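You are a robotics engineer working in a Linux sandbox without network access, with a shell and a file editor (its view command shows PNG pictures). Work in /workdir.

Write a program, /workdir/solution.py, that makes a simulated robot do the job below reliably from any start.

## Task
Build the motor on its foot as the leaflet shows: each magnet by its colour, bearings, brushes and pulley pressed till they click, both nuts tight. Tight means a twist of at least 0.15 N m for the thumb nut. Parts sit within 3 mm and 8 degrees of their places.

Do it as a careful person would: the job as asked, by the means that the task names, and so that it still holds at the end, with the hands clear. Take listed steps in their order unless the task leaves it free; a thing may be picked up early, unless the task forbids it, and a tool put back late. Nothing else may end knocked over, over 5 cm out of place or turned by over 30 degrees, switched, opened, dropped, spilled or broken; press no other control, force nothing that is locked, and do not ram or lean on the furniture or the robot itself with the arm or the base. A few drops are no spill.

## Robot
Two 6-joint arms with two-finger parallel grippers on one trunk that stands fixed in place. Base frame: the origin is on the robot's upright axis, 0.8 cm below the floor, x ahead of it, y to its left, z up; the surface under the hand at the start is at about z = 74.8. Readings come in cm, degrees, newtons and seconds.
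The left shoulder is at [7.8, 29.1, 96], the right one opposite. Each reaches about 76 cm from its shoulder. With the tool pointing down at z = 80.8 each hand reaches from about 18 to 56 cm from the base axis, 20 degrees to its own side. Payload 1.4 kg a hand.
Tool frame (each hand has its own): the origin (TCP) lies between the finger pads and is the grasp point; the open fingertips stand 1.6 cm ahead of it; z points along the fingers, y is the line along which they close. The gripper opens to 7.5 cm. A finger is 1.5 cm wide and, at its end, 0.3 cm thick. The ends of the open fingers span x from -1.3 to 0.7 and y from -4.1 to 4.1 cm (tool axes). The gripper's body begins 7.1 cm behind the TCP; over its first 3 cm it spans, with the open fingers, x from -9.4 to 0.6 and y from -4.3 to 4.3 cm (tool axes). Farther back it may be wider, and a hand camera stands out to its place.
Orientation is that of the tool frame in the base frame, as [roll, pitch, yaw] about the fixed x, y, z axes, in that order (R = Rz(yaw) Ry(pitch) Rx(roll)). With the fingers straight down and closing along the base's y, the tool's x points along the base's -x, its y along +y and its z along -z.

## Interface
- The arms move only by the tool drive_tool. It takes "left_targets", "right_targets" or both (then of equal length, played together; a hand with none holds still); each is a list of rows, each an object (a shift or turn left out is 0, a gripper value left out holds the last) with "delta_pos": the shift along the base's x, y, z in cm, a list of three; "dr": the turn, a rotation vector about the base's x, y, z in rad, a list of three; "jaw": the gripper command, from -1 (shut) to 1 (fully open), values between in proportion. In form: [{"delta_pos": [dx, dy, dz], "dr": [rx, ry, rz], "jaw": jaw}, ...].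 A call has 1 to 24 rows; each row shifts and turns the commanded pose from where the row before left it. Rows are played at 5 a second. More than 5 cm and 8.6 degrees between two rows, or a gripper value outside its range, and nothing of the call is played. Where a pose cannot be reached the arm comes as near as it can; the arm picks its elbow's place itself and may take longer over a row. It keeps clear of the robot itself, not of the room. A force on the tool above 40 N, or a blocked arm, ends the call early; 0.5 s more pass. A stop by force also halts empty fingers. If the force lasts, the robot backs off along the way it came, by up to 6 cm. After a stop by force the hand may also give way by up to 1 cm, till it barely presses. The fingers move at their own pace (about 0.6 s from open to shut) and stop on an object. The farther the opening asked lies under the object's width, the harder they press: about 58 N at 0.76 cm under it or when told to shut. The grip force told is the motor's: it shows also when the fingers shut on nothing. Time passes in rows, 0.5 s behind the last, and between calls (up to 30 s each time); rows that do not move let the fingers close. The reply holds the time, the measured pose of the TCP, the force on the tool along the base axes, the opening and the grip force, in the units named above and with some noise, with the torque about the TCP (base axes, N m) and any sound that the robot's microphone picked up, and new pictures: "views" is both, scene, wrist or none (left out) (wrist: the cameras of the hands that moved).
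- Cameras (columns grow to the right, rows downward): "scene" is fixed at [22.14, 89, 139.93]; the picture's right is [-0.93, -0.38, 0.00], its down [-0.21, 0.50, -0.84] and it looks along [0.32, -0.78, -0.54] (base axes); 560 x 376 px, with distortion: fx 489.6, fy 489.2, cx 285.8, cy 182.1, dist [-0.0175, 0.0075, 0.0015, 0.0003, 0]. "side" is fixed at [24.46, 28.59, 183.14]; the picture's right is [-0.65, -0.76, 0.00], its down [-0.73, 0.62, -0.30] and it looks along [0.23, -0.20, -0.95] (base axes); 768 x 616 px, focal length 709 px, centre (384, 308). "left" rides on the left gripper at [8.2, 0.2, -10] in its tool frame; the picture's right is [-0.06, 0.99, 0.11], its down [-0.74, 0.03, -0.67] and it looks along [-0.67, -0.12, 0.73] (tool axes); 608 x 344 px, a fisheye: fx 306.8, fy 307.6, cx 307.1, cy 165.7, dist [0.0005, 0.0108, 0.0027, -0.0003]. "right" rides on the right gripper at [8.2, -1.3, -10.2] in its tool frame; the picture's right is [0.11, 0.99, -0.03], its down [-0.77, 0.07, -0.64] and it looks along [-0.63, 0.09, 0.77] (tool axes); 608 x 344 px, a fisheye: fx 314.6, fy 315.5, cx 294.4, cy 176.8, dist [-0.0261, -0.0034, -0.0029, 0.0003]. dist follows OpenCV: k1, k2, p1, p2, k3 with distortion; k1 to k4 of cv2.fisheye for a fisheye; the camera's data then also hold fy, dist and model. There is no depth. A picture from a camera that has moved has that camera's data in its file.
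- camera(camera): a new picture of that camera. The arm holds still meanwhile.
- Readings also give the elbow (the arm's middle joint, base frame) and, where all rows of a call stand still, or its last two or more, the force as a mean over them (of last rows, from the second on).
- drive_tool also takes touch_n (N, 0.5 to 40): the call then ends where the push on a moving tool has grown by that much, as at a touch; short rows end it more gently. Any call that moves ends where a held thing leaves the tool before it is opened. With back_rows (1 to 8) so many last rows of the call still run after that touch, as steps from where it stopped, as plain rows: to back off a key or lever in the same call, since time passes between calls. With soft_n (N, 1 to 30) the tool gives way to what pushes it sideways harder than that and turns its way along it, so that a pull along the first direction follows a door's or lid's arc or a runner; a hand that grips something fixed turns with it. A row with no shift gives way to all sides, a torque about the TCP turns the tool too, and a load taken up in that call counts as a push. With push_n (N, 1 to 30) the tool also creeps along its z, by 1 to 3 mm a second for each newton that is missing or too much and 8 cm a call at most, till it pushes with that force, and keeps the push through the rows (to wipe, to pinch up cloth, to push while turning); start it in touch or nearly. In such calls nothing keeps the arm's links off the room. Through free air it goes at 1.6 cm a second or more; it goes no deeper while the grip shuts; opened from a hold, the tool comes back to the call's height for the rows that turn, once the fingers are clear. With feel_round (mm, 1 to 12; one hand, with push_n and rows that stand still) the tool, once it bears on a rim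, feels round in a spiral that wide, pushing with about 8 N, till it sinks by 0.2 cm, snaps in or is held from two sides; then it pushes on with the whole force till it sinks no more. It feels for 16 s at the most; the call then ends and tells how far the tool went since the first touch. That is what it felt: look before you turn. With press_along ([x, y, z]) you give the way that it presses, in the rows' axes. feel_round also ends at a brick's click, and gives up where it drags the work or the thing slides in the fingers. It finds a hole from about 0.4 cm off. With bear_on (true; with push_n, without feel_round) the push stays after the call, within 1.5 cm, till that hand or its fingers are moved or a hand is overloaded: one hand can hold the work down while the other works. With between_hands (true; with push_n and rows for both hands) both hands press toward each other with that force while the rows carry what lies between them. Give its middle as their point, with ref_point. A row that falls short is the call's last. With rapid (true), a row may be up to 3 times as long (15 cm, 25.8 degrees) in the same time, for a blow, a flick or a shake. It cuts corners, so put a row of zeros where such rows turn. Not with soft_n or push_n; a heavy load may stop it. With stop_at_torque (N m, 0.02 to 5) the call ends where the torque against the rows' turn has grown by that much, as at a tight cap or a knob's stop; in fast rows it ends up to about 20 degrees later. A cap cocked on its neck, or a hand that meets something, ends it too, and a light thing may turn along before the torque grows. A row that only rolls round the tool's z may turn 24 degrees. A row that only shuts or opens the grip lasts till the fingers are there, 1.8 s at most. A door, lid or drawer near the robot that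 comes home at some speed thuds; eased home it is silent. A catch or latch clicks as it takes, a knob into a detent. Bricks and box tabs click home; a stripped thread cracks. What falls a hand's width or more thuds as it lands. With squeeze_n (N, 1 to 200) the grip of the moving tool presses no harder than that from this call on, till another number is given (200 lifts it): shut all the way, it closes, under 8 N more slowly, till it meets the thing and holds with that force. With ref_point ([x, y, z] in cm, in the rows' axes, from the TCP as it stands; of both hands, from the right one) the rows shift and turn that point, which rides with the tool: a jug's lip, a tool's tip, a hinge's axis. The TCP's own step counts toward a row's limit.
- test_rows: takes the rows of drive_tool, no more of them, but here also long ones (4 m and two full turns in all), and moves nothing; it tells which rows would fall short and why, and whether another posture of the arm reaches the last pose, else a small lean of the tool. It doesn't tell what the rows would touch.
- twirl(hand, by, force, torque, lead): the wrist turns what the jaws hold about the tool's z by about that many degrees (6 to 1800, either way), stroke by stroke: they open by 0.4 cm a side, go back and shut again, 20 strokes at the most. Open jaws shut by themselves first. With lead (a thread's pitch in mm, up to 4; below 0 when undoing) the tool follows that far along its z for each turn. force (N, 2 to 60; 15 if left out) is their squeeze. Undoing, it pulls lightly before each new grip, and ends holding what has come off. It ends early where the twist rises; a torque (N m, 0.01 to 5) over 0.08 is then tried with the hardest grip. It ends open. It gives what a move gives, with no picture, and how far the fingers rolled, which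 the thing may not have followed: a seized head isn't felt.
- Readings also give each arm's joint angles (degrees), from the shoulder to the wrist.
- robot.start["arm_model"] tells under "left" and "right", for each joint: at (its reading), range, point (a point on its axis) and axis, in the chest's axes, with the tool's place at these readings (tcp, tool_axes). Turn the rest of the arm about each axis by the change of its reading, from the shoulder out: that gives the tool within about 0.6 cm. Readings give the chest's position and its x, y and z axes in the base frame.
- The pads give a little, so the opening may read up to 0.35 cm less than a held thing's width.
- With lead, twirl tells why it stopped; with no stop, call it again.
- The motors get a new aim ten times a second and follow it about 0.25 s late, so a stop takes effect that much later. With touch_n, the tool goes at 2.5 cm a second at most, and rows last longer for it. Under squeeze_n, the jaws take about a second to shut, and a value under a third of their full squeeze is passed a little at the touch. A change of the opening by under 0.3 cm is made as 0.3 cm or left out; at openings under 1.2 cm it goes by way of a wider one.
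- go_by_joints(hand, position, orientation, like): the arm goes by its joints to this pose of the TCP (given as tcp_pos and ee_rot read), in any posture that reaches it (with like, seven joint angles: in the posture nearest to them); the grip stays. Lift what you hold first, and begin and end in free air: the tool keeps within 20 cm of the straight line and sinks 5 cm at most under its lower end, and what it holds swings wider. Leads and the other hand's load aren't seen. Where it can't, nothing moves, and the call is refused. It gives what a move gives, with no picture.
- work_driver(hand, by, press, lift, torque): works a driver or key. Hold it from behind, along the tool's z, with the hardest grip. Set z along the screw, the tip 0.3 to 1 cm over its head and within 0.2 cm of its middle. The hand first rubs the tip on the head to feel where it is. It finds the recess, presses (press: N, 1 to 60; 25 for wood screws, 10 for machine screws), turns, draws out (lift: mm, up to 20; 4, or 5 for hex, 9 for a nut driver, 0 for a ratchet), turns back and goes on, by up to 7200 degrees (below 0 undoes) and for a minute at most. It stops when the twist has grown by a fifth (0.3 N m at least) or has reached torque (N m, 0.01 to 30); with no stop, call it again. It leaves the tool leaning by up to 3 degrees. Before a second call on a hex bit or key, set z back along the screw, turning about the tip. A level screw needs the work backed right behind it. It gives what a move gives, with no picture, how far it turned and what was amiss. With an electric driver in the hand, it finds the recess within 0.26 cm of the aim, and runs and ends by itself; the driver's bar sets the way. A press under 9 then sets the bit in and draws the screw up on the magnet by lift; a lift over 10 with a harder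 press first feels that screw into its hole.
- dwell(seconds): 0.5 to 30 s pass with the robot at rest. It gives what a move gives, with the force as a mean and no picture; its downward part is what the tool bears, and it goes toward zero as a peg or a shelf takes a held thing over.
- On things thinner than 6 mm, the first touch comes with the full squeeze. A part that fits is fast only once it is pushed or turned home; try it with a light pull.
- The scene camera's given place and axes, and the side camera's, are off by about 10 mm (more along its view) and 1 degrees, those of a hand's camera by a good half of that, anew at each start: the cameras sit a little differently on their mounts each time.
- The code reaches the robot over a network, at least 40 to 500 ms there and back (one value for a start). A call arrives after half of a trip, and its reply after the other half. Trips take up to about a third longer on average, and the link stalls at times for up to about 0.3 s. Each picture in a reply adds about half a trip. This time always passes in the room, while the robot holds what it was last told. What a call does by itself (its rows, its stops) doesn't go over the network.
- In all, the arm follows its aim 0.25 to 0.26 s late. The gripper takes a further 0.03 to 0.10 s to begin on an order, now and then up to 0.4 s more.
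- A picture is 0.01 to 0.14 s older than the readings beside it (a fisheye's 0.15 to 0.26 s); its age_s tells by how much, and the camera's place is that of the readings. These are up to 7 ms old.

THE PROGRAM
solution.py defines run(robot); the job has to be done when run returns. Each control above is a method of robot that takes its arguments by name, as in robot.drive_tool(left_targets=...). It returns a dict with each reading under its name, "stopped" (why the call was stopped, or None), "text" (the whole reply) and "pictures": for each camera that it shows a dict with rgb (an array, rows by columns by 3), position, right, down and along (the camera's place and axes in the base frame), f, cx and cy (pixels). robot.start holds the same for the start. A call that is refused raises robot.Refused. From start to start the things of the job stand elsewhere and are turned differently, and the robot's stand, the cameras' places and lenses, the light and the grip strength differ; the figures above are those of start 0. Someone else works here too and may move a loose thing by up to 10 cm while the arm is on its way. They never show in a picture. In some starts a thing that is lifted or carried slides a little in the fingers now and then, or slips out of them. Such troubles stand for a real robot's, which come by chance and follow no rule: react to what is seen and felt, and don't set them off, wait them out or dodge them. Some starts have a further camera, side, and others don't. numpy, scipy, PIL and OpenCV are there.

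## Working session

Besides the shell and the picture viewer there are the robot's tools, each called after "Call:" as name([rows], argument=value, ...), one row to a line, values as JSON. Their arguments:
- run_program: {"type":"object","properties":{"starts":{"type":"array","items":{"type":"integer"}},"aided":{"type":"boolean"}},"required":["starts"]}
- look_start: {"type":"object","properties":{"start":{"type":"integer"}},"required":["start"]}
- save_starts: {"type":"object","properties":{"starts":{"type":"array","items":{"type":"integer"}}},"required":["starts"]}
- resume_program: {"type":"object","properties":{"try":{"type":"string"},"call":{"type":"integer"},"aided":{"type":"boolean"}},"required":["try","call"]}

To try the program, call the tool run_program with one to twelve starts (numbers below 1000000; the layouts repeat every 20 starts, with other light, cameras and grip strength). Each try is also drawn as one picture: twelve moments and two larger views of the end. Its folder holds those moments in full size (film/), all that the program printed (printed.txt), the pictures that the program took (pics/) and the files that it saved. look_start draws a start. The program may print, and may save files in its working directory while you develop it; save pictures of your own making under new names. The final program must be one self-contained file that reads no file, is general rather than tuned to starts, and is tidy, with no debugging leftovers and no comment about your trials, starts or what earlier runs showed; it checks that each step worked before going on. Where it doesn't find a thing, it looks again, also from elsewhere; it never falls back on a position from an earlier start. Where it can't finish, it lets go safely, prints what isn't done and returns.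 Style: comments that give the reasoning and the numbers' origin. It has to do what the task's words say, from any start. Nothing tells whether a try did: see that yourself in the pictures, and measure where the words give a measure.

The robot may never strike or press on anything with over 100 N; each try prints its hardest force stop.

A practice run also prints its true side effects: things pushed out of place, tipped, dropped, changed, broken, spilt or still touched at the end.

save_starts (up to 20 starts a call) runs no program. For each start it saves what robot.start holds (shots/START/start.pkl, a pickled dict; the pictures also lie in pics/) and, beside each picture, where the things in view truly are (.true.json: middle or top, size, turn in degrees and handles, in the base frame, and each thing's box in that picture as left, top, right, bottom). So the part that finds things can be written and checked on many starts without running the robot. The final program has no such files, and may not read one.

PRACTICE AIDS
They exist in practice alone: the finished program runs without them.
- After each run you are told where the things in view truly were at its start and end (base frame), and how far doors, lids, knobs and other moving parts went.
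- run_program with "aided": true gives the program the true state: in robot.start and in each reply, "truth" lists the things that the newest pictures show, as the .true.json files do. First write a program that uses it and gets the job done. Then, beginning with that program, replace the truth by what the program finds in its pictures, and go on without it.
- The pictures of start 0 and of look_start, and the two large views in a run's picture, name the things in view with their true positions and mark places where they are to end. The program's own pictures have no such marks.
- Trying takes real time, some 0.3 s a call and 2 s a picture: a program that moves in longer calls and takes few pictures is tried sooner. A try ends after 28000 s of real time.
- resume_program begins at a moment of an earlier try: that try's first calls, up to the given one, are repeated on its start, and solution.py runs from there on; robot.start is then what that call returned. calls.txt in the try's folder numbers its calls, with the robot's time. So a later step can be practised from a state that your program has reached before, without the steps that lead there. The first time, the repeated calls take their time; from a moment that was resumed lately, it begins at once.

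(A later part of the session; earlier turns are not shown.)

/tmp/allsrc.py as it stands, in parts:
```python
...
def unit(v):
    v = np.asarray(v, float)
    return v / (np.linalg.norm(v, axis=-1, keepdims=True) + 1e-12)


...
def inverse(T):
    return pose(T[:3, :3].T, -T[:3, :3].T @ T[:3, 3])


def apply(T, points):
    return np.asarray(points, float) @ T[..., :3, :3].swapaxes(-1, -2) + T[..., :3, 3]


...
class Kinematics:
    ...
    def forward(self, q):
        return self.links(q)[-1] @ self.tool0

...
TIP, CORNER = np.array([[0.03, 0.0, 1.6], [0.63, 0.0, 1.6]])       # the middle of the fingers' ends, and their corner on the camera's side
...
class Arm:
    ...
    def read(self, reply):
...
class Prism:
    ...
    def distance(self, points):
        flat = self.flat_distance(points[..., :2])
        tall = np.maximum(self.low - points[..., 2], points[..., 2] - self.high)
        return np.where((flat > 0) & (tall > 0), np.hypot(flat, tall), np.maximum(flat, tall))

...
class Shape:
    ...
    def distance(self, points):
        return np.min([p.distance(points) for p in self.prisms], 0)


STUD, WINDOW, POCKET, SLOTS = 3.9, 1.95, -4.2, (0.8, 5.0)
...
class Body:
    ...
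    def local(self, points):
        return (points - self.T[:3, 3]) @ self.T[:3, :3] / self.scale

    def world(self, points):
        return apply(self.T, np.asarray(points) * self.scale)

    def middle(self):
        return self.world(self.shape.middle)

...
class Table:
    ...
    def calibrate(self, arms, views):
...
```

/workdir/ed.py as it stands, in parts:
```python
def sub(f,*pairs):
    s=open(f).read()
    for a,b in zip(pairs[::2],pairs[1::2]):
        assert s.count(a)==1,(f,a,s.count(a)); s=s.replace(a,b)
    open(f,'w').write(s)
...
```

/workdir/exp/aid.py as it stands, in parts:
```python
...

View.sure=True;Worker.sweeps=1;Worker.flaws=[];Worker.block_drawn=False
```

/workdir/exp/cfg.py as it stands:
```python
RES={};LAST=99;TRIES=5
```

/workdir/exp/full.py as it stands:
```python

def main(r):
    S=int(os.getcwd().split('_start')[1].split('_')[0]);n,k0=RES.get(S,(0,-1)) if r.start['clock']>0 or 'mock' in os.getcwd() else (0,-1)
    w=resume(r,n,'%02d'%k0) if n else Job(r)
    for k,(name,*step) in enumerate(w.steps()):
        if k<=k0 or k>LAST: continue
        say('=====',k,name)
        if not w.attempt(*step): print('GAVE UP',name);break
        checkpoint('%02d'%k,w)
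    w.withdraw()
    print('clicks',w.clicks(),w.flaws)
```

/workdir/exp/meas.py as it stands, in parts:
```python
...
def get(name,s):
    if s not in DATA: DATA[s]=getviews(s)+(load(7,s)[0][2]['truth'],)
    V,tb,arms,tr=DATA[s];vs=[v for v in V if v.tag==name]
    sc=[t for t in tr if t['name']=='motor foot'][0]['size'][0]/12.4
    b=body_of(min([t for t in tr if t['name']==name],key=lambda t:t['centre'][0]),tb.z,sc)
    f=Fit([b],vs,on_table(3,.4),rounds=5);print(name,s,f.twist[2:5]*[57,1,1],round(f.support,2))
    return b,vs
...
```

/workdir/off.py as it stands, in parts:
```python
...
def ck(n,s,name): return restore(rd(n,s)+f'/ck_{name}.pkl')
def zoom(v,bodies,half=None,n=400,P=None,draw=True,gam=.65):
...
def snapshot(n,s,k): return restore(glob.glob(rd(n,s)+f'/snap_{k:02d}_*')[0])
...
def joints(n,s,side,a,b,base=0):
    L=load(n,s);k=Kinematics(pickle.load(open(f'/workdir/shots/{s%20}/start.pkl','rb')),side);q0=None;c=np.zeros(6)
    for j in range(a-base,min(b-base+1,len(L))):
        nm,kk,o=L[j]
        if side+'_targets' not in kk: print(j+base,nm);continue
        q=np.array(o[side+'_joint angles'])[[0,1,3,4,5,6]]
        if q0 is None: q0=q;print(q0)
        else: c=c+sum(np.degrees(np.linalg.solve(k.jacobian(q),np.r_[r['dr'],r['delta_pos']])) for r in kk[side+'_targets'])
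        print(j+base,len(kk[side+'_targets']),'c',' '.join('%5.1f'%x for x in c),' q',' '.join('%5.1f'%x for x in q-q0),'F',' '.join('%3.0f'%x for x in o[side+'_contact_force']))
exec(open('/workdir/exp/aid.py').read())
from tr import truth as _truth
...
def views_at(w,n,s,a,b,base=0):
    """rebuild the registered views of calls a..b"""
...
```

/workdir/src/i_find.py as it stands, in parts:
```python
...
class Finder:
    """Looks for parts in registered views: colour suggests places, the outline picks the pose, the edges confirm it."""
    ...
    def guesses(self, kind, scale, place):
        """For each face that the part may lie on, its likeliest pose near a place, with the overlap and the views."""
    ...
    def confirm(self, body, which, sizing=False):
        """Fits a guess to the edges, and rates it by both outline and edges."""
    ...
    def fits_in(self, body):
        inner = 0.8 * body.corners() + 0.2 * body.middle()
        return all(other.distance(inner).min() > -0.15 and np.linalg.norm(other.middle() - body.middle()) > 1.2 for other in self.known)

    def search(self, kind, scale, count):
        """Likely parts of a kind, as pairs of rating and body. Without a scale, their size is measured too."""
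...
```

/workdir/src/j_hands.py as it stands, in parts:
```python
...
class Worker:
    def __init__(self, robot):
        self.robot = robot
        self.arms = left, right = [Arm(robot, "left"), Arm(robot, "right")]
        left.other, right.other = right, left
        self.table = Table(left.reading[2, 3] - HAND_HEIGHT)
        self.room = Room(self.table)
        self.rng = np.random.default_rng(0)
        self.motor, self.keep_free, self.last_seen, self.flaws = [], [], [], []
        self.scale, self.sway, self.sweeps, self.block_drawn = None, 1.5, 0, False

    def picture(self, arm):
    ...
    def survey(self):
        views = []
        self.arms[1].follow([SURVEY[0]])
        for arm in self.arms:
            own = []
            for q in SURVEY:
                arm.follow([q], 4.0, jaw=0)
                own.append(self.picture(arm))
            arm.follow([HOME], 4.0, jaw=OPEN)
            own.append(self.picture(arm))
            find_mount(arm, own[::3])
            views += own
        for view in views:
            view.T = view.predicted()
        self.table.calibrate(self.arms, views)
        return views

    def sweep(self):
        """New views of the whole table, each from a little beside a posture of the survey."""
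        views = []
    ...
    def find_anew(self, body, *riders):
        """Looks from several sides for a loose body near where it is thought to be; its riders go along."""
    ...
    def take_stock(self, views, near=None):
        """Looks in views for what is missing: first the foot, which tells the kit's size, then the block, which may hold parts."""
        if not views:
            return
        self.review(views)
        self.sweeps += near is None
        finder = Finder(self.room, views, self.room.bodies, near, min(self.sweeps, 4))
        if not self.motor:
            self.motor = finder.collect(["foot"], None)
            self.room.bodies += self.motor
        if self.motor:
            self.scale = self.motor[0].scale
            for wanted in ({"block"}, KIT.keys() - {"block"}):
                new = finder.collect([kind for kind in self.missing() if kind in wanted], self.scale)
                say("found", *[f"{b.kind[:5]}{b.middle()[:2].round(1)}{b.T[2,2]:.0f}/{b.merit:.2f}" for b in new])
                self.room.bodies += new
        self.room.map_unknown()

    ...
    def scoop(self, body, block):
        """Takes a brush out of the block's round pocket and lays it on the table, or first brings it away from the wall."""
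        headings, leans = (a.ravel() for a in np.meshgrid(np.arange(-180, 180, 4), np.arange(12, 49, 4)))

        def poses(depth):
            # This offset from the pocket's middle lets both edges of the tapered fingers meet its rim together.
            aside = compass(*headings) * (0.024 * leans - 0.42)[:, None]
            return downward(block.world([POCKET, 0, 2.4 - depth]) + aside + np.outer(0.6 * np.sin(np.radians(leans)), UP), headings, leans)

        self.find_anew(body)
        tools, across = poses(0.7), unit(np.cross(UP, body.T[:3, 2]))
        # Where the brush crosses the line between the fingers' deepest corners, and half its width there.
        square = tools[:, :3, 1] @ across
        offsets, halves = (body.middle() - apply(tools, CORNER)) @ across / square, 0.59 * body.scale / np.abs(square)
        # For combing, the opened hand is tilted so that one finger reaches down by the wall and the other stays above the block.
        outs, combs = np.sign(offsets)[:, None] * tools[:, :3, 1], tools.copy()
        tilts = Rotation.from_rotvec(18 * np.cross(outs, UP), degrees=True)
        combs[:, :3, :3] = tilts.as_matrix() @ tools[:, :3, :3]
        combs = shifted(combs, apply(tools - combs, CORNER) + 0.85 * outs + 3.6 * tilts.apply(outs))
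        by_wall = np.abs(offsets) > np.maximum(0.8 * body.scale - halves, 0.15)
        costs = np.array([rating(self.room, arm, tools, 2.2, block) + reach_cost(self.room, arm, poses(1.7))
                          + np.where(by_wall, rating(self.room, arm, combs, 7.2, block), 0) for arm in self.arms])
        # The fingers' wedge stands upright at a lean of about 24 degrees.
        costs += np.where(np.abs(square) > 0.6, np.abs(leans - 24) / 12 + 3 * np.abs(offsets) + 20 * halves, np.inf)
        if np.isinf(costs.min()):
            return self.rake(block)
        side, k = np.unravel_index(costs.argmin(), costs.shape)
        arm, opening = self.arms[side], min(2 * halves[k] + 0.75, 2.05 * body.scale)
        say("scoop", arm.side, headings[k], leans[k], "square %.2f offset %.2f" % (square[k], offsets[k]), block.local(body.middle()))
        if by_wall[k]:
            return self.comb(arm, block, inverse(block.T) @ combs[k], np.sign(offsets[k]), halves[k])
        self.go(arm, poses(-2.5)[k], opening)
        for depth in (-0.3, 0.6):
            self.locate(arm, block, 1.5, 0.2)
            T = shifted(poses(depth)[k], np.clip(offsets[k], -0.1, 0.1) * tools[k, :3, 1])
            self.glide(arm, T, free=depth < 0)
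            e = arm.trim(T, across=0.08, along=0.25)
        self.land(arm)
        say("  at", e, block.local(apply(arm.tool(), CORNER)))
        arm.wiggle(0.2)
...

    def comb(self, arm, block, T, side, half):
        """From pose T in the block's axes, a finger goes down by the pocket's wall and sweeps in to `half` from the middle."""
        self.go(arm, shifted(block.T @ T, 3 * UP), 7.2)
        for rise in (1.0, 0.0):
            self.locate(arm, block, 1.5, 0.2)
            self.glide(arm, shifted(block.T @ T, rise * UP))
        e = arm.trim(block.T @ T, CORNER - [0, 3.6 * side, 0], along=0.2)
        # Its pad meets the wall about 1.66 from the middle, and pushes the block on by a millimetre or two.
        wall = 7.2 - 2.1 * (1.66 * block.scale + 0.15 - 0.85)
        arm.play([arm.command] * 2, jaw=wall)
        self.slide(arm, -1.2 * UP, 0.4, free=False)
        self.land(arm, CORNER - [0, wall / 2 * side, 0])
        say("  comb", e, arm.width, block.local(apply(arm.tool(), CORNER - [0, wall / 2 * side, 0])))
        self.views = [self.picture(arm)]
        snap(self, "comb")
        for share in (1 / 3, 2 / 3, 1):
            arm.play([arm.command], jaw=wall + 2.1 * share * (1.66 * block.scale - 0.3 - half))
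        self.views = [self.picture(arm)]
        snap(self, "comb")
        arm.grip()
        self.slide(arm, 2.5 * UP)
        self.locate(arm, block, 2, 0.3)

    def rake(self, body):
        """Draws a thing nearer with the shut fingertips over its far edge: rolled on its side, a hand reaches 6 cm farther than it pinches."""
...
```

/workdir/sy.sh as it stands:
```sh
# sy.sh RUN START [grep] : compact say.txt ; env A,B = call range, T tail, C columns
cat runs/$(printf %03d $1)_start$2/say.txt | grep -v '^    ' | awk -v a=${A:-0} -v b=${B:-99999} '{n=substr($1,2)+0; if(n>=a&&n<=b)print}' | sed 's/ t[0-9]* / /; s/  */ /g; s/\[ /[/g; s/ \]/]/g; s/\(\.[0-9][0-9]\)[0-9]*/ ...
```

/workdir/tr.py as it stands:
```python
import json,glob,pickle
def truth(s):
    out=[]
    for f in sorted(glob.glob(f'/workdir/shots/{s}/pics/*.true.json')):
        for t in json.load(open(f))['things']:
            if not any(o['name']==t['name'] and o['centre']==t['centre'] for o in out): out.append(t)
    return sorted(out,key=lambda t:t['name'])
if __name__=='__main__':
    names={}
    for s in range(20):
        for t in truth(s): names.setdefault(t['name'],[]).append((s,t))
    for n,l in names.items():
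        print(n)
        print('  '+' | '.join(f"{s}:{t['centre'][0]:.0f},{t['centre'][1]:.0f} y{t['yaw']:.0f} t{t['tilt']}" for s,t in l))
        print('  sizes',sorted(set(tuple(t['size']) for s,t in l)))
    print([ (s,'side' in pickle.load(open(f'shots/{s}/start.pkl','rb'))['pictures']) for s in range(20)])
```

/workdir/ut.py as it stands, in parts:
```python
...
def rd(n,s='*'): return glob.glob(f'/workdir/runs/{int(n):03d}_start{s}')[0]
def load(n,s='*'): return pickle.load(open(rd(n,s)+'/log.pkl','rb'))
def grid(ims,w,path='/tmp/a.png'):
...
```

```bash
cd /workdir; grep -n '===== 11' runs/033_start53/say.txt | cut -c1-40; A=1150 T=400 C=170 sh sy.sh 33 53 | sed -n '/===== 11/,$p' | head -60
```

```text
289:#1502 t2640 ===== 11 the second brus
#1502 ===== 11 the second brush
#1502 FAILURE no brush is found ['fit_brush', 'bring'] <foot [36.7 4.3] y4 t0 [74.8 84.0]> <ture [36.7 4.3] y-83 t0 [76.6 87.1]> <acer [36.7 4.3] y-109 t0 [81.5 82.3]> < 
#1513 motor at [36.82 4.27] 3 sup .50 size .96 1.00 <foot [36.7 4.3] y4 t0 [74.8 84.0]>
#1522 anew block [. . .01 -. .01 -.] .70 <lock [62.9 1.0] y-109 t0 [74.8 77.2]>
#1522 LOOK AGAIN ['brush'] [64.31 4.57 75.24]
#1534 found
#1534 found
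#1534 LOOK AGAIN ['brush'] None
#1575 found
#1575 found
#1575 FAILURE no brush is found ['fit_brush', 'bring'] <foot [36.7 4.3] y4 t0 [74.8 84.0]> <ture [36.7 4.3] y-83 t0 [76.6 87.1]> <acer [36.7 4.3] y-109 t0 [81.5 82.3]> < 
#1587 motor at [36.8 4.26] 3 sup .50 size .96 1.00 <foot [36.7 4.3] y4 t0 [74.8 84.0]>
#1598 anew block [. . -. .01 -.01 .] .73 <lock [62.9 1.0] y-109 t0 [74.8 77.2]>
#1598 LOOK AGAIN ['brush'] [64.32 4.56 75.24]
#1607 found
#1607 found
#1607 LOOK AGAIN ['brush'] None
#1650 found
#1650 found
#1650 FAILURE no brush is found ['fit_brush', 'bring'] <foot [36.7 4.3] y4 t0 [74.8 84.0]> <ture [36.7 4.3] y-83 t0 [76.6 87.1]> <acer [36.7 4.3] y-109 t0 [81.5 82.3]> < 
#1663 motor at [36.79 4.28] 3 sup .48 size .96 1.00 <foot [36.7 4.3] y4 t0 [74.8 84.0]>
#1673 anew block [. . .11 -.01 . -.] .68 <lock [62.9 1.0] y-109 t0 [74.8 77.2]>
#1673 LOOK AGAIN ['brush'] [64.3 4.57 75.24]
#1682 found
#1682 found
#1682 LOOK AGAIN ['brush'] None
#1724 found
#1724 found
#1724 FAILURE no brush is found ['fit_brush', 'bring'] <foot [36.7 4.3] y4 t0 [74.8 84.0]> <ture [36.7 4.3] y-83 t0 [76.6 87.1]> <acer [36.7 4.3] y-109 t0 [81.5 82.3]> < 
#1737 motor at [36.79 4.27] 3 sup .47 size .96 1.00 <foot [36.7 4.3] y4 t0 [74.8 84.0]>
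#1747 anew block [. . -.08 . -. .] .68 <lock [62.9 1.0] y-109 t0 [74.8 77.2]>
#1747 LOOK AGAIN ['brush'] [64.31 4.57 75.24]
#1756 found
#1756 found
#1756 LOOK AGAIN ['brush'] None
#1800 found
#1800 found
#1800 FAILURE no brush is found ['fit_brush', 'bring'] <foot [36.7 4.3] y4 t0 [74.8 84.0]> <ture [36.7 4.3] y-83 t0 [76.6 87.1]> <acer [36.7 4.3] y-109 t0 [81.5 82.3]> < 
```

```bash
cd /workdir && T=400 C=140 sh sy.sh 33 53 | sed -n '/===== 10/,/===== 11/p' | grep -v '^#[0-9]* found$' | sed 's/ <foot.*//' | head -60; ls runs/033_start53/snap* | tail -12 | cut -d/ -f3 | tr '\n' ' '
```

```text
#761 ===== 10 the first brush
#771 anew brush [-. -. -.19 .04 .04 -.] .51 <rush [63.7 3.0] y172 t90 [75.4 76.2]> <rush [68.1 -10.0] y-28 t90 [74.8 75.6]>
#771 scoop right 48 48 square .83 offset .48 [-4.41 -.27 1.]
#783 comb [.04 .01 .01] 5.36 [-5.23 -1.54 .87]
#802 anew brush [-32.96 -83.98 -20.99 .09 -.02 .18] .48 <rush [64.5 2.8] y145 t90 [75.4 76.2]> <rush [68.1 -10.0] y-28 t90 [74.8 75.6]>
#802 scoop right 44 48 square .98 offset -.53 [-4.5 .71 1.19]
#813 comb [-.02 .01 -.05] 5.3 [-3.68 1.78 .84]
#815 TEXT ["right hand out of reach, approached as far as the arm can: row 1 (row 1: the arm can't take that pose from this posture; short b
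#830 anew brush [50.8 73.73 .5 -.78 .42 -.18] .60 <rush [63.6 3.3] y146 t90 [75.4 76.2]> <rush [68.1 -10.0] y-28 t90 [74.8 75.6]>
#830 scoop right 40 48 square .96 offset 1.01 [-4.42 -.89 1.]
#857 comb [.03 .02 .11] 5.3 [-5.12 -1.66 .61]
#876 anew brush [. -. -4.96 .41 -.29 .] .56 <rush [64.1 2.9] y141 t90 [75.4 76.2]> <rush [68.1 -10.0] y-28 t90 [74.8 75.6]>
#876 scoop right 40 48 square .98 offset -.54 [-3.98 .58 1.]
#890 comb [-.02 -.03 -.06] 5.28 [-3.56 1.65 .91]
#909 anew brush [. . -3.53 -.79 .63 .] .54 <rush [63.5 3.5] y139 t90 [75.4 76.2]> <rush [68.1 -10.0] y-28 t90 [74.8 75.6]>
#909 scoop right 40 48 square .99 offset .38 [-4.39 -.3 1.]
#929 comb [-.05 -.02 .11] 5.26 [-5.32 -1.46 .74]
#949 anew brush [-. -. 1.89 .64 -.5 -.] .58 <rush [64.0 3.0] y138 t90 [75.4 76.2]> <rush [68.1 -10.0] y-28 t90 [74.8 75.6]>
#949 scoop right 40 48 square .99 offset -.54 [-3.84 .5 1.]
#967 comb [-.07 -.04 -.04] 5.36 [-3.59 1.78 .95]
#971 TEXT ["right hand out of reach, approached as far as the arm can: row 1 (row 1: the arm can't take that pose from this posture; short b
#984 anew brush [. . -12.12 -1.14 .79 .] .57 <rush [63.1 3.5] y129 t90 [75.4 76.2]> <rush [68.1 -10.0] y-28 t90 [74.8 75.6]>
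#984 scoop right 36 48 square 1.00 offset .53 [-4.41 -.51 1.]
#994 comb [.01 .02 .01] 5.36 [-5.67 -1.13 1.]
#998 TEXT ["right hand out of reach, approached as far as the arm can: row 1 (row 1: the arm can't take that pose from this posture; short b
#1012 anew brush [-. -. 5.82 .74 -.63 .] .62 <rush [63.7 3.0] y133 t90 [75.4 76.2]> <rush [68.1 -10.0] y-28 t90 [74.8 75.6]>
#1012 scoop right 36 48 square .99 offset -.43 [-3.74 .3 1.]
#1020 comb [.06 .05 .12] 5.3 [-3.54 1.71 .85]
#1028 FAILURE the brush can't be brought into a good grasp ['fit_brush', 'bring', 'fetch']
#1043 motor at [36.85 4.26] 3 sup .50 size .96 1.00
#1054 anew brush [. . -4.61 -.75 .81 .] .62 <rush [63.1 3.7] y129 t90 [75.4 76.2]> <rush [68.1 -10.0] y-28 t90 [74.8 75.6]>
#1054 scoop right 36 48 square 1.00 offset .62 [-4.41 -.62 1.]
#1064 comb [.02 .07 -.07] 5.3 [-5.69 -1.14 .84]
#1068 TEXT ["right hand out of reach, approached as far as the arm can: row 1 (row 1: the arm can't take that pose from this posture; short 
#1082 anew brush [-. -. 8.11 1.08 -.73 .] .59 <rush [64.0 3.2] y137 t90 [75.4 76.2]> <rush [68.1 -10.0] y-28 t90 [74.8 75.6]>
#1082 scoop right 36 48 square .98 offset -.49 [-3.79 .43 1.]
#1092 comb [-.06 -.02 -.06] 5.3 [-3.48 1.78 .79]
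#1109 anew brush [. . -4.81 -.5 .78 .] .52 <rush [63.6 3.8] y130 t90 [75.4 76.2]> <rush [68.1 -10.0] y-28 t90 [74.8 75.6]>
#1109 scoop right 36 48 square 1.00 offset .47 [-4.44 -.39 1.]
#1121 comb [.04 .03 .06] 5.3 [-5.64 -1.24 .95]
#1140 anew brush [-. -. .36 .84 -.27 .] .58 <rush [64.4 3.6] y132 t90 [75.4 76.2]> <rush [68.1 -10.0] y-28 t90 [74.8 75.6]>
#1140 scoop right 32 48 square .99 offset -.28 [-4.09 .34 1.]
#1164 comb [-. -.03 .14] 5.28 [-3.34 1.54 .68]
#1166 TEXT ["right hand out of reach, approached as far as the arm can: row 1 (row 1: the arm can't take that pose from this posture; short 
#1185 FAILURE the brush isn't found again ['fit_brush', 'bring', 'fetch', 'get_at', 'scoop', 'find_anew']
#1198 motor at [36.83 4.26] 3 sup .48 size .96 1.00
#1198 LOOK AGAIN ['brush'] [64.53 3.29 74.67]
#1219 anew block [. . .19 -.47 -.14 .] .70 <lock [62.6 -.1] y-109 t0 [74.8 77.2]>
#1219 LOOK AGAIN ['brush'] [64.01 3.4 75.24]
#1228 found brush[63.4 3.8]0/.56
#1238 anew brush [. -. -1.11 -.03 .07 .] .56 <rush [63.3 4.1] y128 t90 [75.4 76.2]> <rush [68.1 -10.0] y-28 t90 [74.8 75.6]>
#1238 scoop right 32 48 square 1.00 offset .72 [-4.43 -.73 1.]
#1251 comb [.02 .02 .12] 5.26 [-5.97 -.87 1.46]
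#1269 anew brush [-. -. .32 .24 .28 .] .51 <rush [63.5 4.4] y127 t90 [75.4 76.2]> <rush [68.1 -10.0] y-28 t90 [74.8 75.6]>
#1269 scoop right 32 48 square 1.00 offset .84 [-4.67 -.71 1.]
#1287 comb [-.14 -.06 -.25] 5.36 [-5.94 -.89 1.44]
#1305 anew brush [-. -. -.7 .23 .44 .] .58 <rush [63.8 4.8] y127 t90 [75.4 76.2]> <rush [68.1 -10.0] y-28 t90 [74.8 75.6]>
#1305 scoop right 32 48 square 1.00 offset .95 [-4.67 -.85 1.]
#1318 comb [-.03 .07 .07] 5.34 [-5.91 -.81 1.49]
#1320 TEXT ['right hand out of reach, approached as far as the arm can: row 1 (row 1: the arm is stretched; short by .0 cm and 3.0 degrees)'
snap_35_comb.pkl snap_36_comb.pkl snap_37_comb.pkl snap_38_comb.pkl snap_39_comb.pkl snap_40_comb.pkl snap_41_comb.pkl snap_42_comb.pkl snap_43_comb.pkl snap_44_comb.pkl snap_45_comb.pkl snap_46_brush.pkl 
```

```bash
cd /workdir && for s in 41 52 55; do C=110 sh sy.sh 33 $s 'scoop|comb|  at |^#[0-9]* at ' | head -12; echo; done; export OMP_NUM_THREADS=1; ls runs/033_start53/snap* | grep comb | head -1; cat > t_.py <<'E'
exec(open('/workdir/off.py').read())
ks=sorted(int(f.split('snap_')[1][:2]) for f in glob.glob(rd(33,53)+'/snap*comb*'))
ims=[]
for k in ks[6:14]:
    V,B,H=snapshot(33,53,k);bl=[b for b in B if b.kind=='block'][0]
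    ims.append(zoom(V[0],[bl],3.2,250,bl.world([POCKET,0,1.2]),draw=False))
cv2.imwrite('/tmp/a.png',np.vstack([np.hstack(ims[::2]),np.hstack(ims[1::2])]))
E
python3 t_.py
```

```text
#719 scoop right -32 28 square -.99 offset -.06 [-4.07 .01 1.]
#763 at [.09 .02 .11] [-4.04 -.64 .56]
#766 at 1.92 [-4. -.31 .36]
#768 at 1.62 [-3.99 -.33 .31]

#883 scoop right -12 44 square .99 offset .43 [-4.78 .02 1.]
#892 comb [.03 . .08] 5.4 [-5.85 1.28 .77]
#911 scoop right -16 44 square .99 offset -.18 [-4.09 -.11 1.]
#934 at [.04 .01 .07] [-3.99 .05 1.64]
#937 at 1.82 [-3.88 -.07 1.12]
#939 at 1.61 [-3.89 -.04 .93]

#1050 scoop right 40 28 square -.99 offset .45 [-4.64 -.22 1.]
#1060 comb [.01 .02 -.01] 5.15 [-5.57 -1.27 .69]
#1077 scoop right 40 28 square -.99 offset .29 [-4.62 -.01 1.]
#1100 comb [.08 .04 .07] 5.1 [-5.46 -1.39 .76]
#1119 scoop right 40 28 square -.99 offset .28 [-4.62 .01 1.]
#1131 comb [-. . .01] 5.07 [-5.51 -1.3 .73]
#1149 scoop right 28 24 square -.95 offset .18 [-4.59 .04 1.]
#1165 at [-.03 -.04 -.03] [-4.14 -.53 1.01]
#1168 at 2.04 [-4.16 -.44 .75]
#1170 at 1.54 [-4.15 -.49 .59]

runs/033_start53/snap_16_comb.pkl
```

View /tmp/a.png

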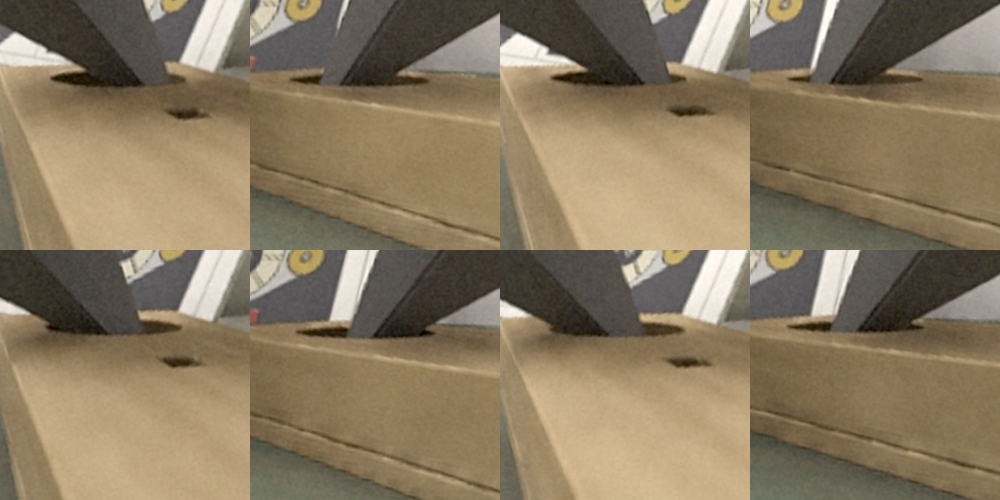

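```bash
cd /workdir && export OMP_NUM_THREADS=1; cat src/i_watch.py | head -40; cat > t_.py <<'E'
exec(open('/workdir/off.py').read())
w=ck(33,53,'10');ims=[]
bl=[b for b in w.room.bodies if b.kind=='block'][0]
for a,b in ((1523,1534),(1599,1607)):
    V=views_at(w,33,53,a,b);P=bl.world([POCKET,0,.6])
    f=Finder(w.room,V,w.room.bodies,P)
    print([(round(m,2),np.array(b.info),bl.local(b.middle()),b.T[2,:3]) for m,b in f.search('brush',w.scale,1)])
    print(np.array([np.r_[unit(v.T[:3,3]-P),np.linalg.norm(v.T[:3,3]-P)] for v in V]))
    print([(round(s,2),bl.local(b.middle()),k) for s,b,k in f.guesses('brush',w.scale,P)])
    ims.append(np.hstack([zoom(v,[bl],3.2,250,bl.world([POCKET,0,1.2]),draw=False) for v in V]))
cv2.imwrite('/tmp/a.png',np.vstack(ims))
E
python3 t_.py | head -30
```

```text
# ---------------------------------------------------------------- choosing where to look from

class Outlook:
    """What a hand's camera would see from a tool pose."""
    project = View.project

    def __init__(self, arm, tool, width):
        self.lens, self.T = arm.lens, tool @ arm.mount
        self.hands = lambda: ((tool, width), (arm.other.tool(), arm.other.width))


def insight(view, body, others, point, reach):
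    """How well (an inverse covariance) a body's edges round a point tell its place in a view."""
    eye = view.T[:3, 3]
    points, directions = body.edges(eye)
    near = np.linalg.norm(points - point, axis=1) < reach
    points, directions = points[near], directions[near]
    seen = unhidden(view, points, [b for b in others if b is not body], 0.25)
    across = unit(np.cross(points[seen] - eye, directions[seen])) * view.lens.focal[0] / np.linalg.norm(point - eye)
    # An edge is placed to 0.3 pixels at best; but a dozen points or fewer are easily laid on some other thing's edges.
    return across.T @ across / (20 + len(across)) / 0.3 ** 2 / (1 + (12 / max(len(across), 1)) ** 3)


def outlooks(room, arm, point, rng, near=21, far=35, count=9000):
    """Joint angles, well clear of everything, from which the arm's camera has a point in its picture."""
    azimuth, height = rng.uniform(0, 2 * math.pi, count), np.radians(rng.uniform(15, 70, count))
    along = np.c_[np.cos(azimuth) * np.cos(height), np.sin(azimuth) * np.cos(height), -np.sin(height)]
    right = unit(np.cross(UP, along))
    # The point is to lie in the half of the picture that the fingers leave free.
    aside = Rotation.from_euler("ZYX", rng.uniform([-170, -34, -19], [170, 34, -3], (count, 3)), degrees=True).as_matrix()
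    cameras = np.tile(np.eye(4), (count, 1, 1))
    cameras[:, :3, :3] = np.stack([right, np.cross(along, right), along], -1) @ aside
    cameras[:, :3, 3] = point - along * rng.uniform(near, far, (count, 1))
    q, margins = arm.kin.solve(cameras @ inverse(arm.mount))
    q = q[margins > 6]
    for every in (6, 1):
        balls = arm_balls(arm, q, OPEN)[:, ::-every]
        q = q[(room.gaps(balls).min(1) > 2.2) & (room.arm_gaps(arm, balls).min(1) > 1.5)]
[(np.float64(0.1), array([0.24, 0.17]), array([-5.47, -0.85,  2.99]), array([-1.,  0.,  0.])), (np.float64(0.18), array([0.24, 0.25]), array([-8.78,  5.84,  0.4 ]), array([0., 1., 0.]))]
[[-0.37  0.12  0.92 26.02]
 [-0.04 -0.64  0.77 38.54]
 [ 0.25  0.63  0.74 26.85]
 [-0.81 -0.45  0.37 30.69]]
[(np.float64(0.62), array([-3.91, -0.84,  1.  ]), [np.int64(0), np.int64(2), np.int64(1)]), (np.float64(0.62), array([-3.91, -0.84,  1.19]), [np.int64(0), np.int64(2), np.int64(1)]), (np.float64(0.37), array([-4.6 , -1.09,  2.07]), [np.int64(0), np.int64(2), np.int64(1)]), (np.float64(0.3), array([-4.68, -0.64,  2.08]), [np.int64(0), np.int64(2), np.int64(3)])]
[(np.float64(0.17), array([0.56, 0.18]), array([-4.07, -0.95,  1.19]), array([-1.,  0.,  0.])), (np.float64(0.08), array([0.26, 0.16]), array([-5.34, -0.83,  3.88]), array([ 0.,  0., -1.]))]
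[[ 0.09  0.44  0.89 23.75]
 [-0.04 -0.74  0.67 37.22]
 [-0.69  0.33  0.64 26.74]
 [-0.68 -0.57  0.47 35.9 ]]
[(np.float64(0.66), array([-3.85, -0.99,  1.  ]), [np.int64(0), np.int64(2), np.int64(1)]), (np.float64(0.57), array([-3.91, -0.84,  1.19]), [np.int64(0), np.int64(1)]), (np.float64(0.3), array([-5.47, -0.68,  2.07]), [np.int64(0), np.int64(1), np.int64(2)]), (np.float64(0.35), array([-4.42, -0.72,  2.08]), [np.int64(0), np.int64(2), np.int64(1)])]
```

View /tmp/a.png

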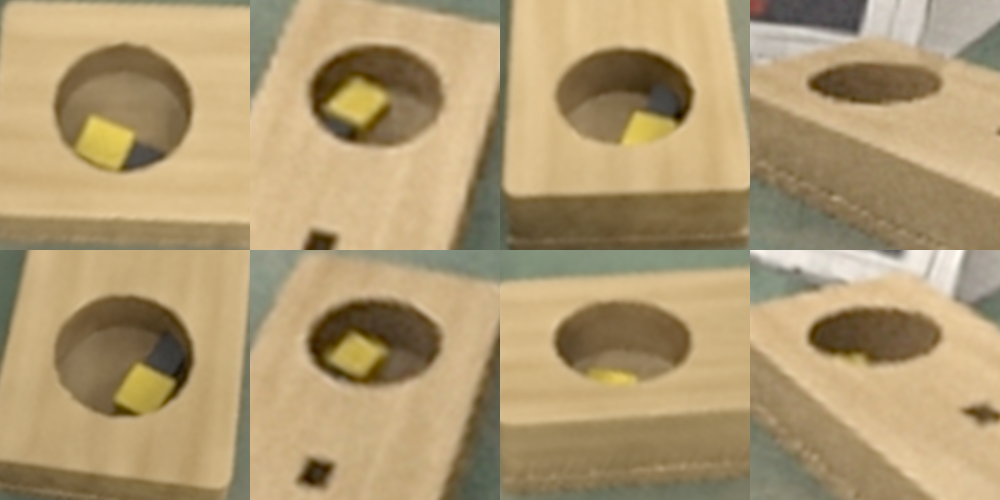

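```bash
cd /workdir && export OMP_NUM_THREADS=1; grep -n "POCKET" src/d_shapes.py | cut -c1-220; cat > t_.py <<'E'
exec(open('/workdir/off.py').read())
w=ck(33,53,'10');L=load(33,53);arm=w.arms[1]
for a in (890,929,1020):
    arm.read(L[a][2]);T0=arm.kin.forward(arm.q);y=unit(T0[:3,1]*[1,1,0]);print(arm.q)
    for j in range(a+1,a+8):
        if L[j][0]!='drive_tool': continue
        arm.read(L[j][2]);T=arm.kin.forward(arm.q);d=apply(T,CORNER)-apply(T0,CORNER)
        print(j,len(L[j][1]['right_targets']),'lat %.2f up %.2f w %.2f'%(d@y,d[2],arm.width),arm.force,L[j][1]['right_targets'][0].get('jaw',0)*3.75+3.75)
E
python3 t_.py | cut -c1-90| head -30
```

```text
109:STUD, WINDOW, POCKET, SLOTS = 3.9, 1.95, -4.2, (0.8, 5.0)
139:        Prism("wood", 0, 2.4, oblong(15.0, 6.0), circle(1.75, POCKET), *(oblong(0.9, 0.7, x) for x in SLOTS))),
[ 29.1   69.91  53.78   3.95  92.22 -19.59]
892 1 lat -0.03 up 0.17 w 5.78 [0.43 0.42 0.13] 5.819814908474408
893 1 lat -0.07 up 0.19 w 6.27 [0.33 0.09 0.2 ] 6.323249826545512
894 1 lat -0.07 up 0.23 w 6.78 [1.07 0.32 0.41] 6.8266847446166175
896 4 lat -0.07 up 0.27 w 6.78 [2.29 1.58 0.06] 3.75
897 9 lat -0.08 up 2.66 w 6.78 [ 0.7 -1.3 -5.4] 3.75
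[28.1  72.37 48.3  10.4  69.02  6.89]
931 1 lat -0.08 up 0.10 w 5.86 [-4.36 -2.67  5.15] 5.823758435978375
932 1 lat -0.09 up 0.16 w 6.37 [-3.92 -2.32  4.79] 6.331136881553444
933 1 lat -0.02 up 0.25 w 6.85 [-0.66 -0.75  4.63] 6.838515327128517
935 5 lat -0.13 up 0.48 w 6.85 [-0.95 -0.33  0.85] 3.75
936 9 lat -0.13 up 2.80 w 6.86 [-0.3  0.  -4.9] 3.75
[ 29.9   69.7   54.68   2.87  95.48 -17.28]
1022 1 lat -0.01 up 0.17 w 5.79 [-0.44 -0.12  0.17] 5.824133216872738
1023 1 lat -0.03 up 0.21 w 6.30 [-0.35 -0.38  0.84] 6.331886443342172
1024 1 lat 0.00 up 0.31 w 6.80 [-1.04 -0.97  0.1 ] 6.839639669811607
1026 4 lat -0.12 up 0.30 w 6.80 [-1.81 -1.14  0.  ] 3.75
1027 10 lat -0.14 up 2.89 w 6.80 [ 2.7  2.8 -4.1] 3.75
```

```bash
cd /workdir && export OMP_NUM_THREADS=1; for r in 29 32; do for d in runs/0${r}_start*; do s=${d##*start}; C=70 sh sy.sh $r $s ' scoop ' | head -5 | cut -d' ' -f4,5,9 | tr '\n' '|' ; done; echo; done; cat > t_.py <<'E'
from ed import *
sub('src/j_hands.py','''        self.find_anew(body)
        tools, across''','''        self.find_anew(body)
        # By as much as the last sweep went too far or fell short, the next one is shorter or longer.
        self.sweep_extra = np.clip(self.sweep_extra - 0.8 * (body.middle() - block.world([POCKET, 0, 0])) @ self.sweep_way, -0.5, 0.3)
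        self.sweep_way = np.zeros(3)
        tools, across''','''            return self.comb(arm, block, inverse(block.T) @ combs[k], np.sign(offsets[k]), halves[k])
''','''            # The more the finger leans, the thicker is the part of it that meets the brush.
            self.sweep_way, thickness = -outs[k], np.interp(leans[k], [28, 48], [0.25, 0.8])
            return self.comb(arm, block, inverse(block.T) @ combs[k], np.sign(offsets[k]), halves[k] + thickness - self.sweep_extra)
''','''    def comb(self, arm, block, T, side, half):
        """From pose T in the block's axes, a finger goes down by the pocket's wall and sweeps in to `half` from the middle."""''',
'''    def comb(self, arm, block, T, side, end):
        """From pose T in the block's axes, a finger goes down by the pocket's wall and opens till its pad is `end` from the middle."""''',
'(1.66 * block.scale - 0.3 - half))','max(1.66 * block.scale - end, 0))')
sub('src/j_hands.py','''        self.scale, self.sway, self.sweeps, self.block_drawn = None, 1.5, 0, False
''','''        self.scale, self.sway, self.searches, self.block_drawn = None, 1.5, 0, False
        self.sweep_way, self.sweep_extra = np.zeros(3), 0.0
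''','self.sweeps += near','self.searches += near','min(self.sweeps, 4)','min(self.searches, 4)')
sub('exp/aid.py','Worker.sweeps=1;','Worker.searches=1;Worker.sweep_way=np.zeros(3);Worker.sweep_extra=0;')
sub('src/i_find.py','''        return all(other.distance(inner).min() > -0.15 and np.linalg.norm(other.middle() - body.middle()) > 1.2 for other in self.known)''',
'''        return all(other.distance(inner).min() > (-0.45 if other.kind == "block" else -0.15)
                   and np.linalg.norm(other.middle() - body.middle()) > 1.2 for other in self.known)''')
E
python3 t_.py;  cat > t_.py <<'E'
exec(open('/workdir/off.py').read())
w=ck(33,53,'10');ims=[]
bl=[b for b in w.room.bodies if b.kind=='block'][0]
for a,b in ((1523,1534),(1599,1607),(1674,1682),(1748,1756)):
    V=views_at(w,33,53,a,b);P=bl.world([POCKET,0,.6])
    f=Finder(w.room,V,w.room.bodies,P)
    print([(round(m,2),np.array(b.info),bl.local(b.middle())) for m,b in f.search('brush',w.scale,1)][:1])
    print([(round(f.confirm(b,k),2),np.array(b.info)) for s,b,k in f.guesses('brush',w.scale,P)][:2])
E
python3 t_.py | sed 's/np.float64//g;s/array//g'| head -30
```

```text
20 40 .49|16 40 .09|48 48 .48|48 48 -.10|-16 24 -.51|-24 24 -.09|
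-16 24 -.45|-24 24 -.14|
[(0.59, ([0.61, 0.57]), ([-3.9 , -0.91,  1.  ]))]
[(0.59, ([0.61, 0.57])), ((0.4), ([0.61, 0.31]))]
[(0.59, ([0.65, 0.54]), ([-3.88, -0.89,  1.  ]))]
[(0.59, ([0.65, 0.54])), ((0.17), ([0.56, 0.18]))]
[(0.56, ([0.64, 0.5 ]), ([-3.89, -0.95,  1.  ]))]
[(0.56, ([0.64, 0.5 ])), ((0.37), ([0.58, 0.3 ]))]
[(0.57, ([0.6 , 0.55]), ([-3.89, -0.94,  1.  ]))]
[(0.57, ([0.6 , 0.55])), ((0.22), ([0.38, 0.24]))]
```

```bash
cd /workdir && export OMP_NUM_THREADS=1; cat > t_.py <<'E'
from ed import *
sub('src/j_hands.py','[28, 48], [0.25, 0.8]','[36, 48], [0.2, 0.65]','''        if np.isinf(costs.min()):
            return self.rake(block)
        side, k = np.unravel_index(costs.argmin(), costs.shape)
''','''        # Where three sweeps haven't helped, other headings are tried, and a far block is drawn nearer.
        costs += 8 * (self.sweeps > 3) * np.sin(np.radians(2 * headings + self.rng.uniform(0, 360)))
        side, k = np.unravel_index(costs.argmin(), costs.shape)
        if np.isinf(costs.min()) or self.sweeps == 3 and by_wall[k] and leans[k] > 40 and not self.block_drawn:
            self.sweeps += 1
            return self.rake(block)
''','''            self.sweep_way, thickness =''','''            self.sweeps += 1
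            self.sweep_way, thickness =''','self.sweep_way, self.sweep_extra = np.zeros(3), 0.0','self.sweeps, self.sweep_way, self.sweep_extra = 0, np.zeros(3), 0.0')
sub('src/j_hands.py','''            # The more the finger leans, the thicker is the part of it that meets the brush.
            self.sweeps += 1
            self.sweep_way, thickness = -outs[k], np.interp(leans[k], [36, 48], [0.2, 0.65])
''','''            self.sweeps, self.sweep_way = self.sweeps + 1, -outs[k]
            # The more the finger leans, the thicker is the part of it that meets the brush.
            thickness = np.interp(leans[k], [36, 48], [0.2, 0.65])
''')
sub('exp/aid.py','Worker.searches=1;','Worker.searches=1;Worker.sweeps=0;')
E
python3 t_.py; for s in 58 40 50 41 22 52 55 56; do echo "S$s $(grep -c ' enter ' runs/033_start$s/say.txt) ent; $(C=75 sh sy.sh 33 $s 'motor moved|pop|thud|ROUGH|out of reach|turn nut.*14' | sed 's/sup.*//; s/hand out of.*/OOR/; s/.15 .14//' | head -9 | tr '\n' '|')"; done
```

```text
S58 18 ent; #1164 turn nut 3.9  left 80.0 -115.0|#1297 turn nut -3.9  left -65.0 -160.0|#1615 motor moved [1.02 .03 .05] |
S40 15 ent; #969 turn nut 3.9  right 165.0 65.0|#1324 turn nut -3.9  left 75.0 -110.0|
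S50 16 ent; #788 motor moved [1.32 -.02 .01] |#920 motor moved [-1.33 .02 -.12] |#929 turn nut 3.9  left -55.0 -165.0|#1159 turn nut -3.9  left 80.0 -105.0|
S41 17 ent; #700 motor moved [.68 .03 .1] |#902 motor moved [1.05 -.02 .03] |#949 turn nut 3.9  right 160.0 55.0|#1197 turn nut -3.9  right 105.0 -80.0|
S22 17 ent; #870 turn nut 3.9  left -65.0 -165.0|#1152 turn nut -3.9  right 30.0 -75.0|
S52 15 ent; #358 motor moved [.14 .01 .11] |#465 motor moved [-.07 -.02 -.11] |#1061 turn nut 3.9  left 80.0 -110.0|#1207 turn nut -3.9  left -60.0 -160.0|
S55 15 ent; #272 motor moved [.01 -.04 -.13] |#353 TEXT ['left OOR|#354 motor moved [.17 .01 .11] |#358 TEXT ['left OOR|#360 TEXT ['left OOR|#362 TEXT ['left OOR|#418 TEXT ['left OOR|#420 TEXT ['left OOR|#422 TEXT ['left OOR|
S56 18 ent; #955 turn nut 3.9  right 165.0 65.0|#1203 turn nut -3.9  right 35.0 -75.0|
```

```bash
cd /workdir && A=340 B=425 C=230 T=22 sh sy.sh 33 55 '.' | cut -c1-200
```

```text
#343 refit [.03 -.01 -.] err [.06 .01 -.35] [.03 .01 -.02]
#345 width 4.34 4.40 skew 0 moved [. .02 -. -.] sup .46
#353 TEXT ['left hand out of reach, approached as far as the arm can: row 3 (row 3: joint 6 at its end (1 is at the shoulder); short by .5 cm and 1.0 degrees)'] ['left hand out of reach, approached as
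#354 motor moved [.17 .01 .11] sup .51 .51 735 66
#357 weight .0 hold change [.2 .74 .07 .02 .02 -.07] sup .52 137 [.16 .19 .25 .1 .13 .43]
#357 vague .03
#358 TEXT ['left hand out of reach, approached as far as the arm can: row 3 (row 3: joint 6 at its end (1 is at the shoulder); short by .5 cm and 1.0 degrees)'] ['left hand out of reach, approached as
#360 TEXT ['left hand out of reach, approached as far as the arm can: row 4 (row 4: joint 6 at its end (1 is at the shoulder); short by .7 cm and 1.0 degrees)'] ['left hand out of reach, approached as
#362 TEXT ['left hand out of reach, approached as far as the arm can: row 3 (row 3: joint 6 at its end (1 is at the shoulder); short by .7 cm and 1.0 degrees)'] ['left hand out of reach, approached as
#407 aimed inf [.02 .12 .] h .76 [-1.11 1.69 -1.01]
#409 magnet at [-.04 .14 .14] [-.58 2.91 -1.87] <gnet [36.8 8.0] y176 t177 [75.5 80.3]>
#411 magnet at [-.15 .19 .15] [-.7 3.04 -2.9]
#415 weight .0 hold change [-.28 -.16 .34 .04 .02 -.02] sup .49 133 [.17 .2 .24 .12 .12 .39]
#415 vague .03
#418 TEXT ['left hand out of reach, approached as far as the arm can: row 5 (row 5: joint 6 at its end (1 is at the shoulder); short by .4 cm and 1.0 degrees)'] ['left hand out of reach, approached as
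#420 TEXT ['left hand out of reach, approached as far as the arm can: row 3 (row 3: joint 6 at its end (1 is at the shoulder); short by .4 cm and 1.0 degrees)'] ['left hand out of reach, approached as
#422 TEXT ['left hand out of reach, approached as far as the arm can: row 3 (row 3: joint 6 at its end (1 is at the shoulder); short by .5 cm and 1.0 degrees)'] ['left hand out of reach, approached as
#424 TEXT ['left hand out of reach, approached as far as the arm can: row 3 (row 3: joint 6 at its end (1 is at the shoulder); short by .4 cm and 1.0 degrees)'] ['left hand out of reach, approached as
#425 aimed inf [-.91 .49 .] h 1.50 [.04 -.13 -1.27]
```

```bash
cd /workdir && export OMP_NUM_THREADS=1; sed -n '/^class Kinematics/,$p' src/a_geom.py | grep -n -i "limit\|range\|margin"; cat > t_.py <<'E'
exec(open('/workdir/off.py').read())
import re
w=ck(33,55,'02');print(w.arms[0].offset,w.arms[0].kin.limits.T if hasattr(w.arms[0].kin,'limits') else vars(w.arms[0].kin).keys())
R={}
for d in sorted(glob.glob('runs/03*_start*')):
    L=pickle.load(open(d+'/log.pkl','rb'))
    for n,k,o in L:
        m=re.search(r'(left|right) hand out of reach.*?row \d+: (.*?)[;(]',o.get('text',''))
        if m: R.setdefault((m[2][:22],d[5:].replace('_start',':')),[]).append(np.array(o[m[1]+'_joint angles'])[[0,1,3,4,5,6]])
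for k,v in sorted(R.items()): print(*k,len(v),v[0].round())
E
python3 t_.py | head -30
```

```text
10:        self.range = np.array(m["range"])[j]
43:        """Joint angles for one or many tool poses, and how many degrees they stay clear of every limit."""
63:        margin = np.minimum(q - self.range[:, 0], self.range[:, 1] - q).min(-1)
64:        # A stretched elbow counts as a limit too, and so does a wrist so near that the camera meets the shoulder.
65:        return q, np.min([margin, 5 * (self.upper + self.fore - d), 3 * (np.hypot(w[..., 0], w[..., 1]) - 18)], 0)
[-0.31  0.51  0.05  1.24 -1.8  -5.05] dict_keys(['shift', 'q0', 'range', 'points', 'axes', 'tool0', 'base', 'shoulder', 'upper', 'fore', 'crank', 'wrist0', 'neck', 'wrist', 'mirror'])
joint 4 at its end  031:34 1 [-11.  41.  58.  87. 113.  66.]
joint 6 at its end  031:21 5 [ 21.  38. 125.  -2.  45. 117.]
joint 6 at its end  033:55 17 [ 24.  24. 118.  31.  75. 117.]
the arm can't take tha 033:53 5 [ 28.  71.  53.   4.  88. -23.]
the arm is stretched 033:53 1 [30. 75. 42. 10. 76. 13.]
the arm would meet the 030:10 15 [ 13.  42.  86.  53.  30. 111.]
the arm would meet the 031:37 1 [ 61.  30.  71.  74. 115.  30.]
the arm would meet the 032:29 1 [ 6. 62. 46. 48. 88. -6.]
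```

```bash
cd /workdir && export OMP_NUM_THREADS=1; grep -n "\.range" src/*.py | cut -c1-140; cat > t_.py <<'E'
from ed import *
sub('src/j_hands.py','''        self.table.calibrate(self.arms, views)
''','''        self.table.calibrate(self.arms, views)
        for arm in self.arms:
            # The ranges hold for the readings, and the wrist stops 3 degrees short of their ends; half of that is in every margin.
            arm.kin.range = arm.kin.range + arm.offset[:, None] + np.outer([0, 0, 0, 1, 1, 1], [1.5, -1.5])
''')
E
python3 t_.py; sh mk.sh exp/aid.py exp/full.py exp/cfg.py; sh mkall.sh 13 9
```

```text
src/a_geom.py:83:        self.range = np.array(m["range"])[j]
src/a_geom.py:136:        margin = np.minimum(q - self.range[:, 0], self.range[:, 1] - q).min(-1)
S13: GAVE UP tightening the nuts|drag 3.8 [44.41 8.39] [33. 3.] -0 w 3.4 ['bearing'] 1s|make room red magnet ['pulley']|FAILURE the nut doesn't come tight ['tighten_nuts', 'tn', 'turn_nut']| #5063
S9: GAVE UP tightening the nuts|drag 10.1 [50.45 4.35] [33. 6.] -30 w 3.3 ['shield', 'spacer', 'fan', 'red magnet'] 5s|drag 1.9 [33. 6.] [33. 6.] -15 w 3.3 [] 1s|FAILURE the nut doesn't come tight ['tighten_nuts', 'tn', 'turn_nut']| #5096
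```

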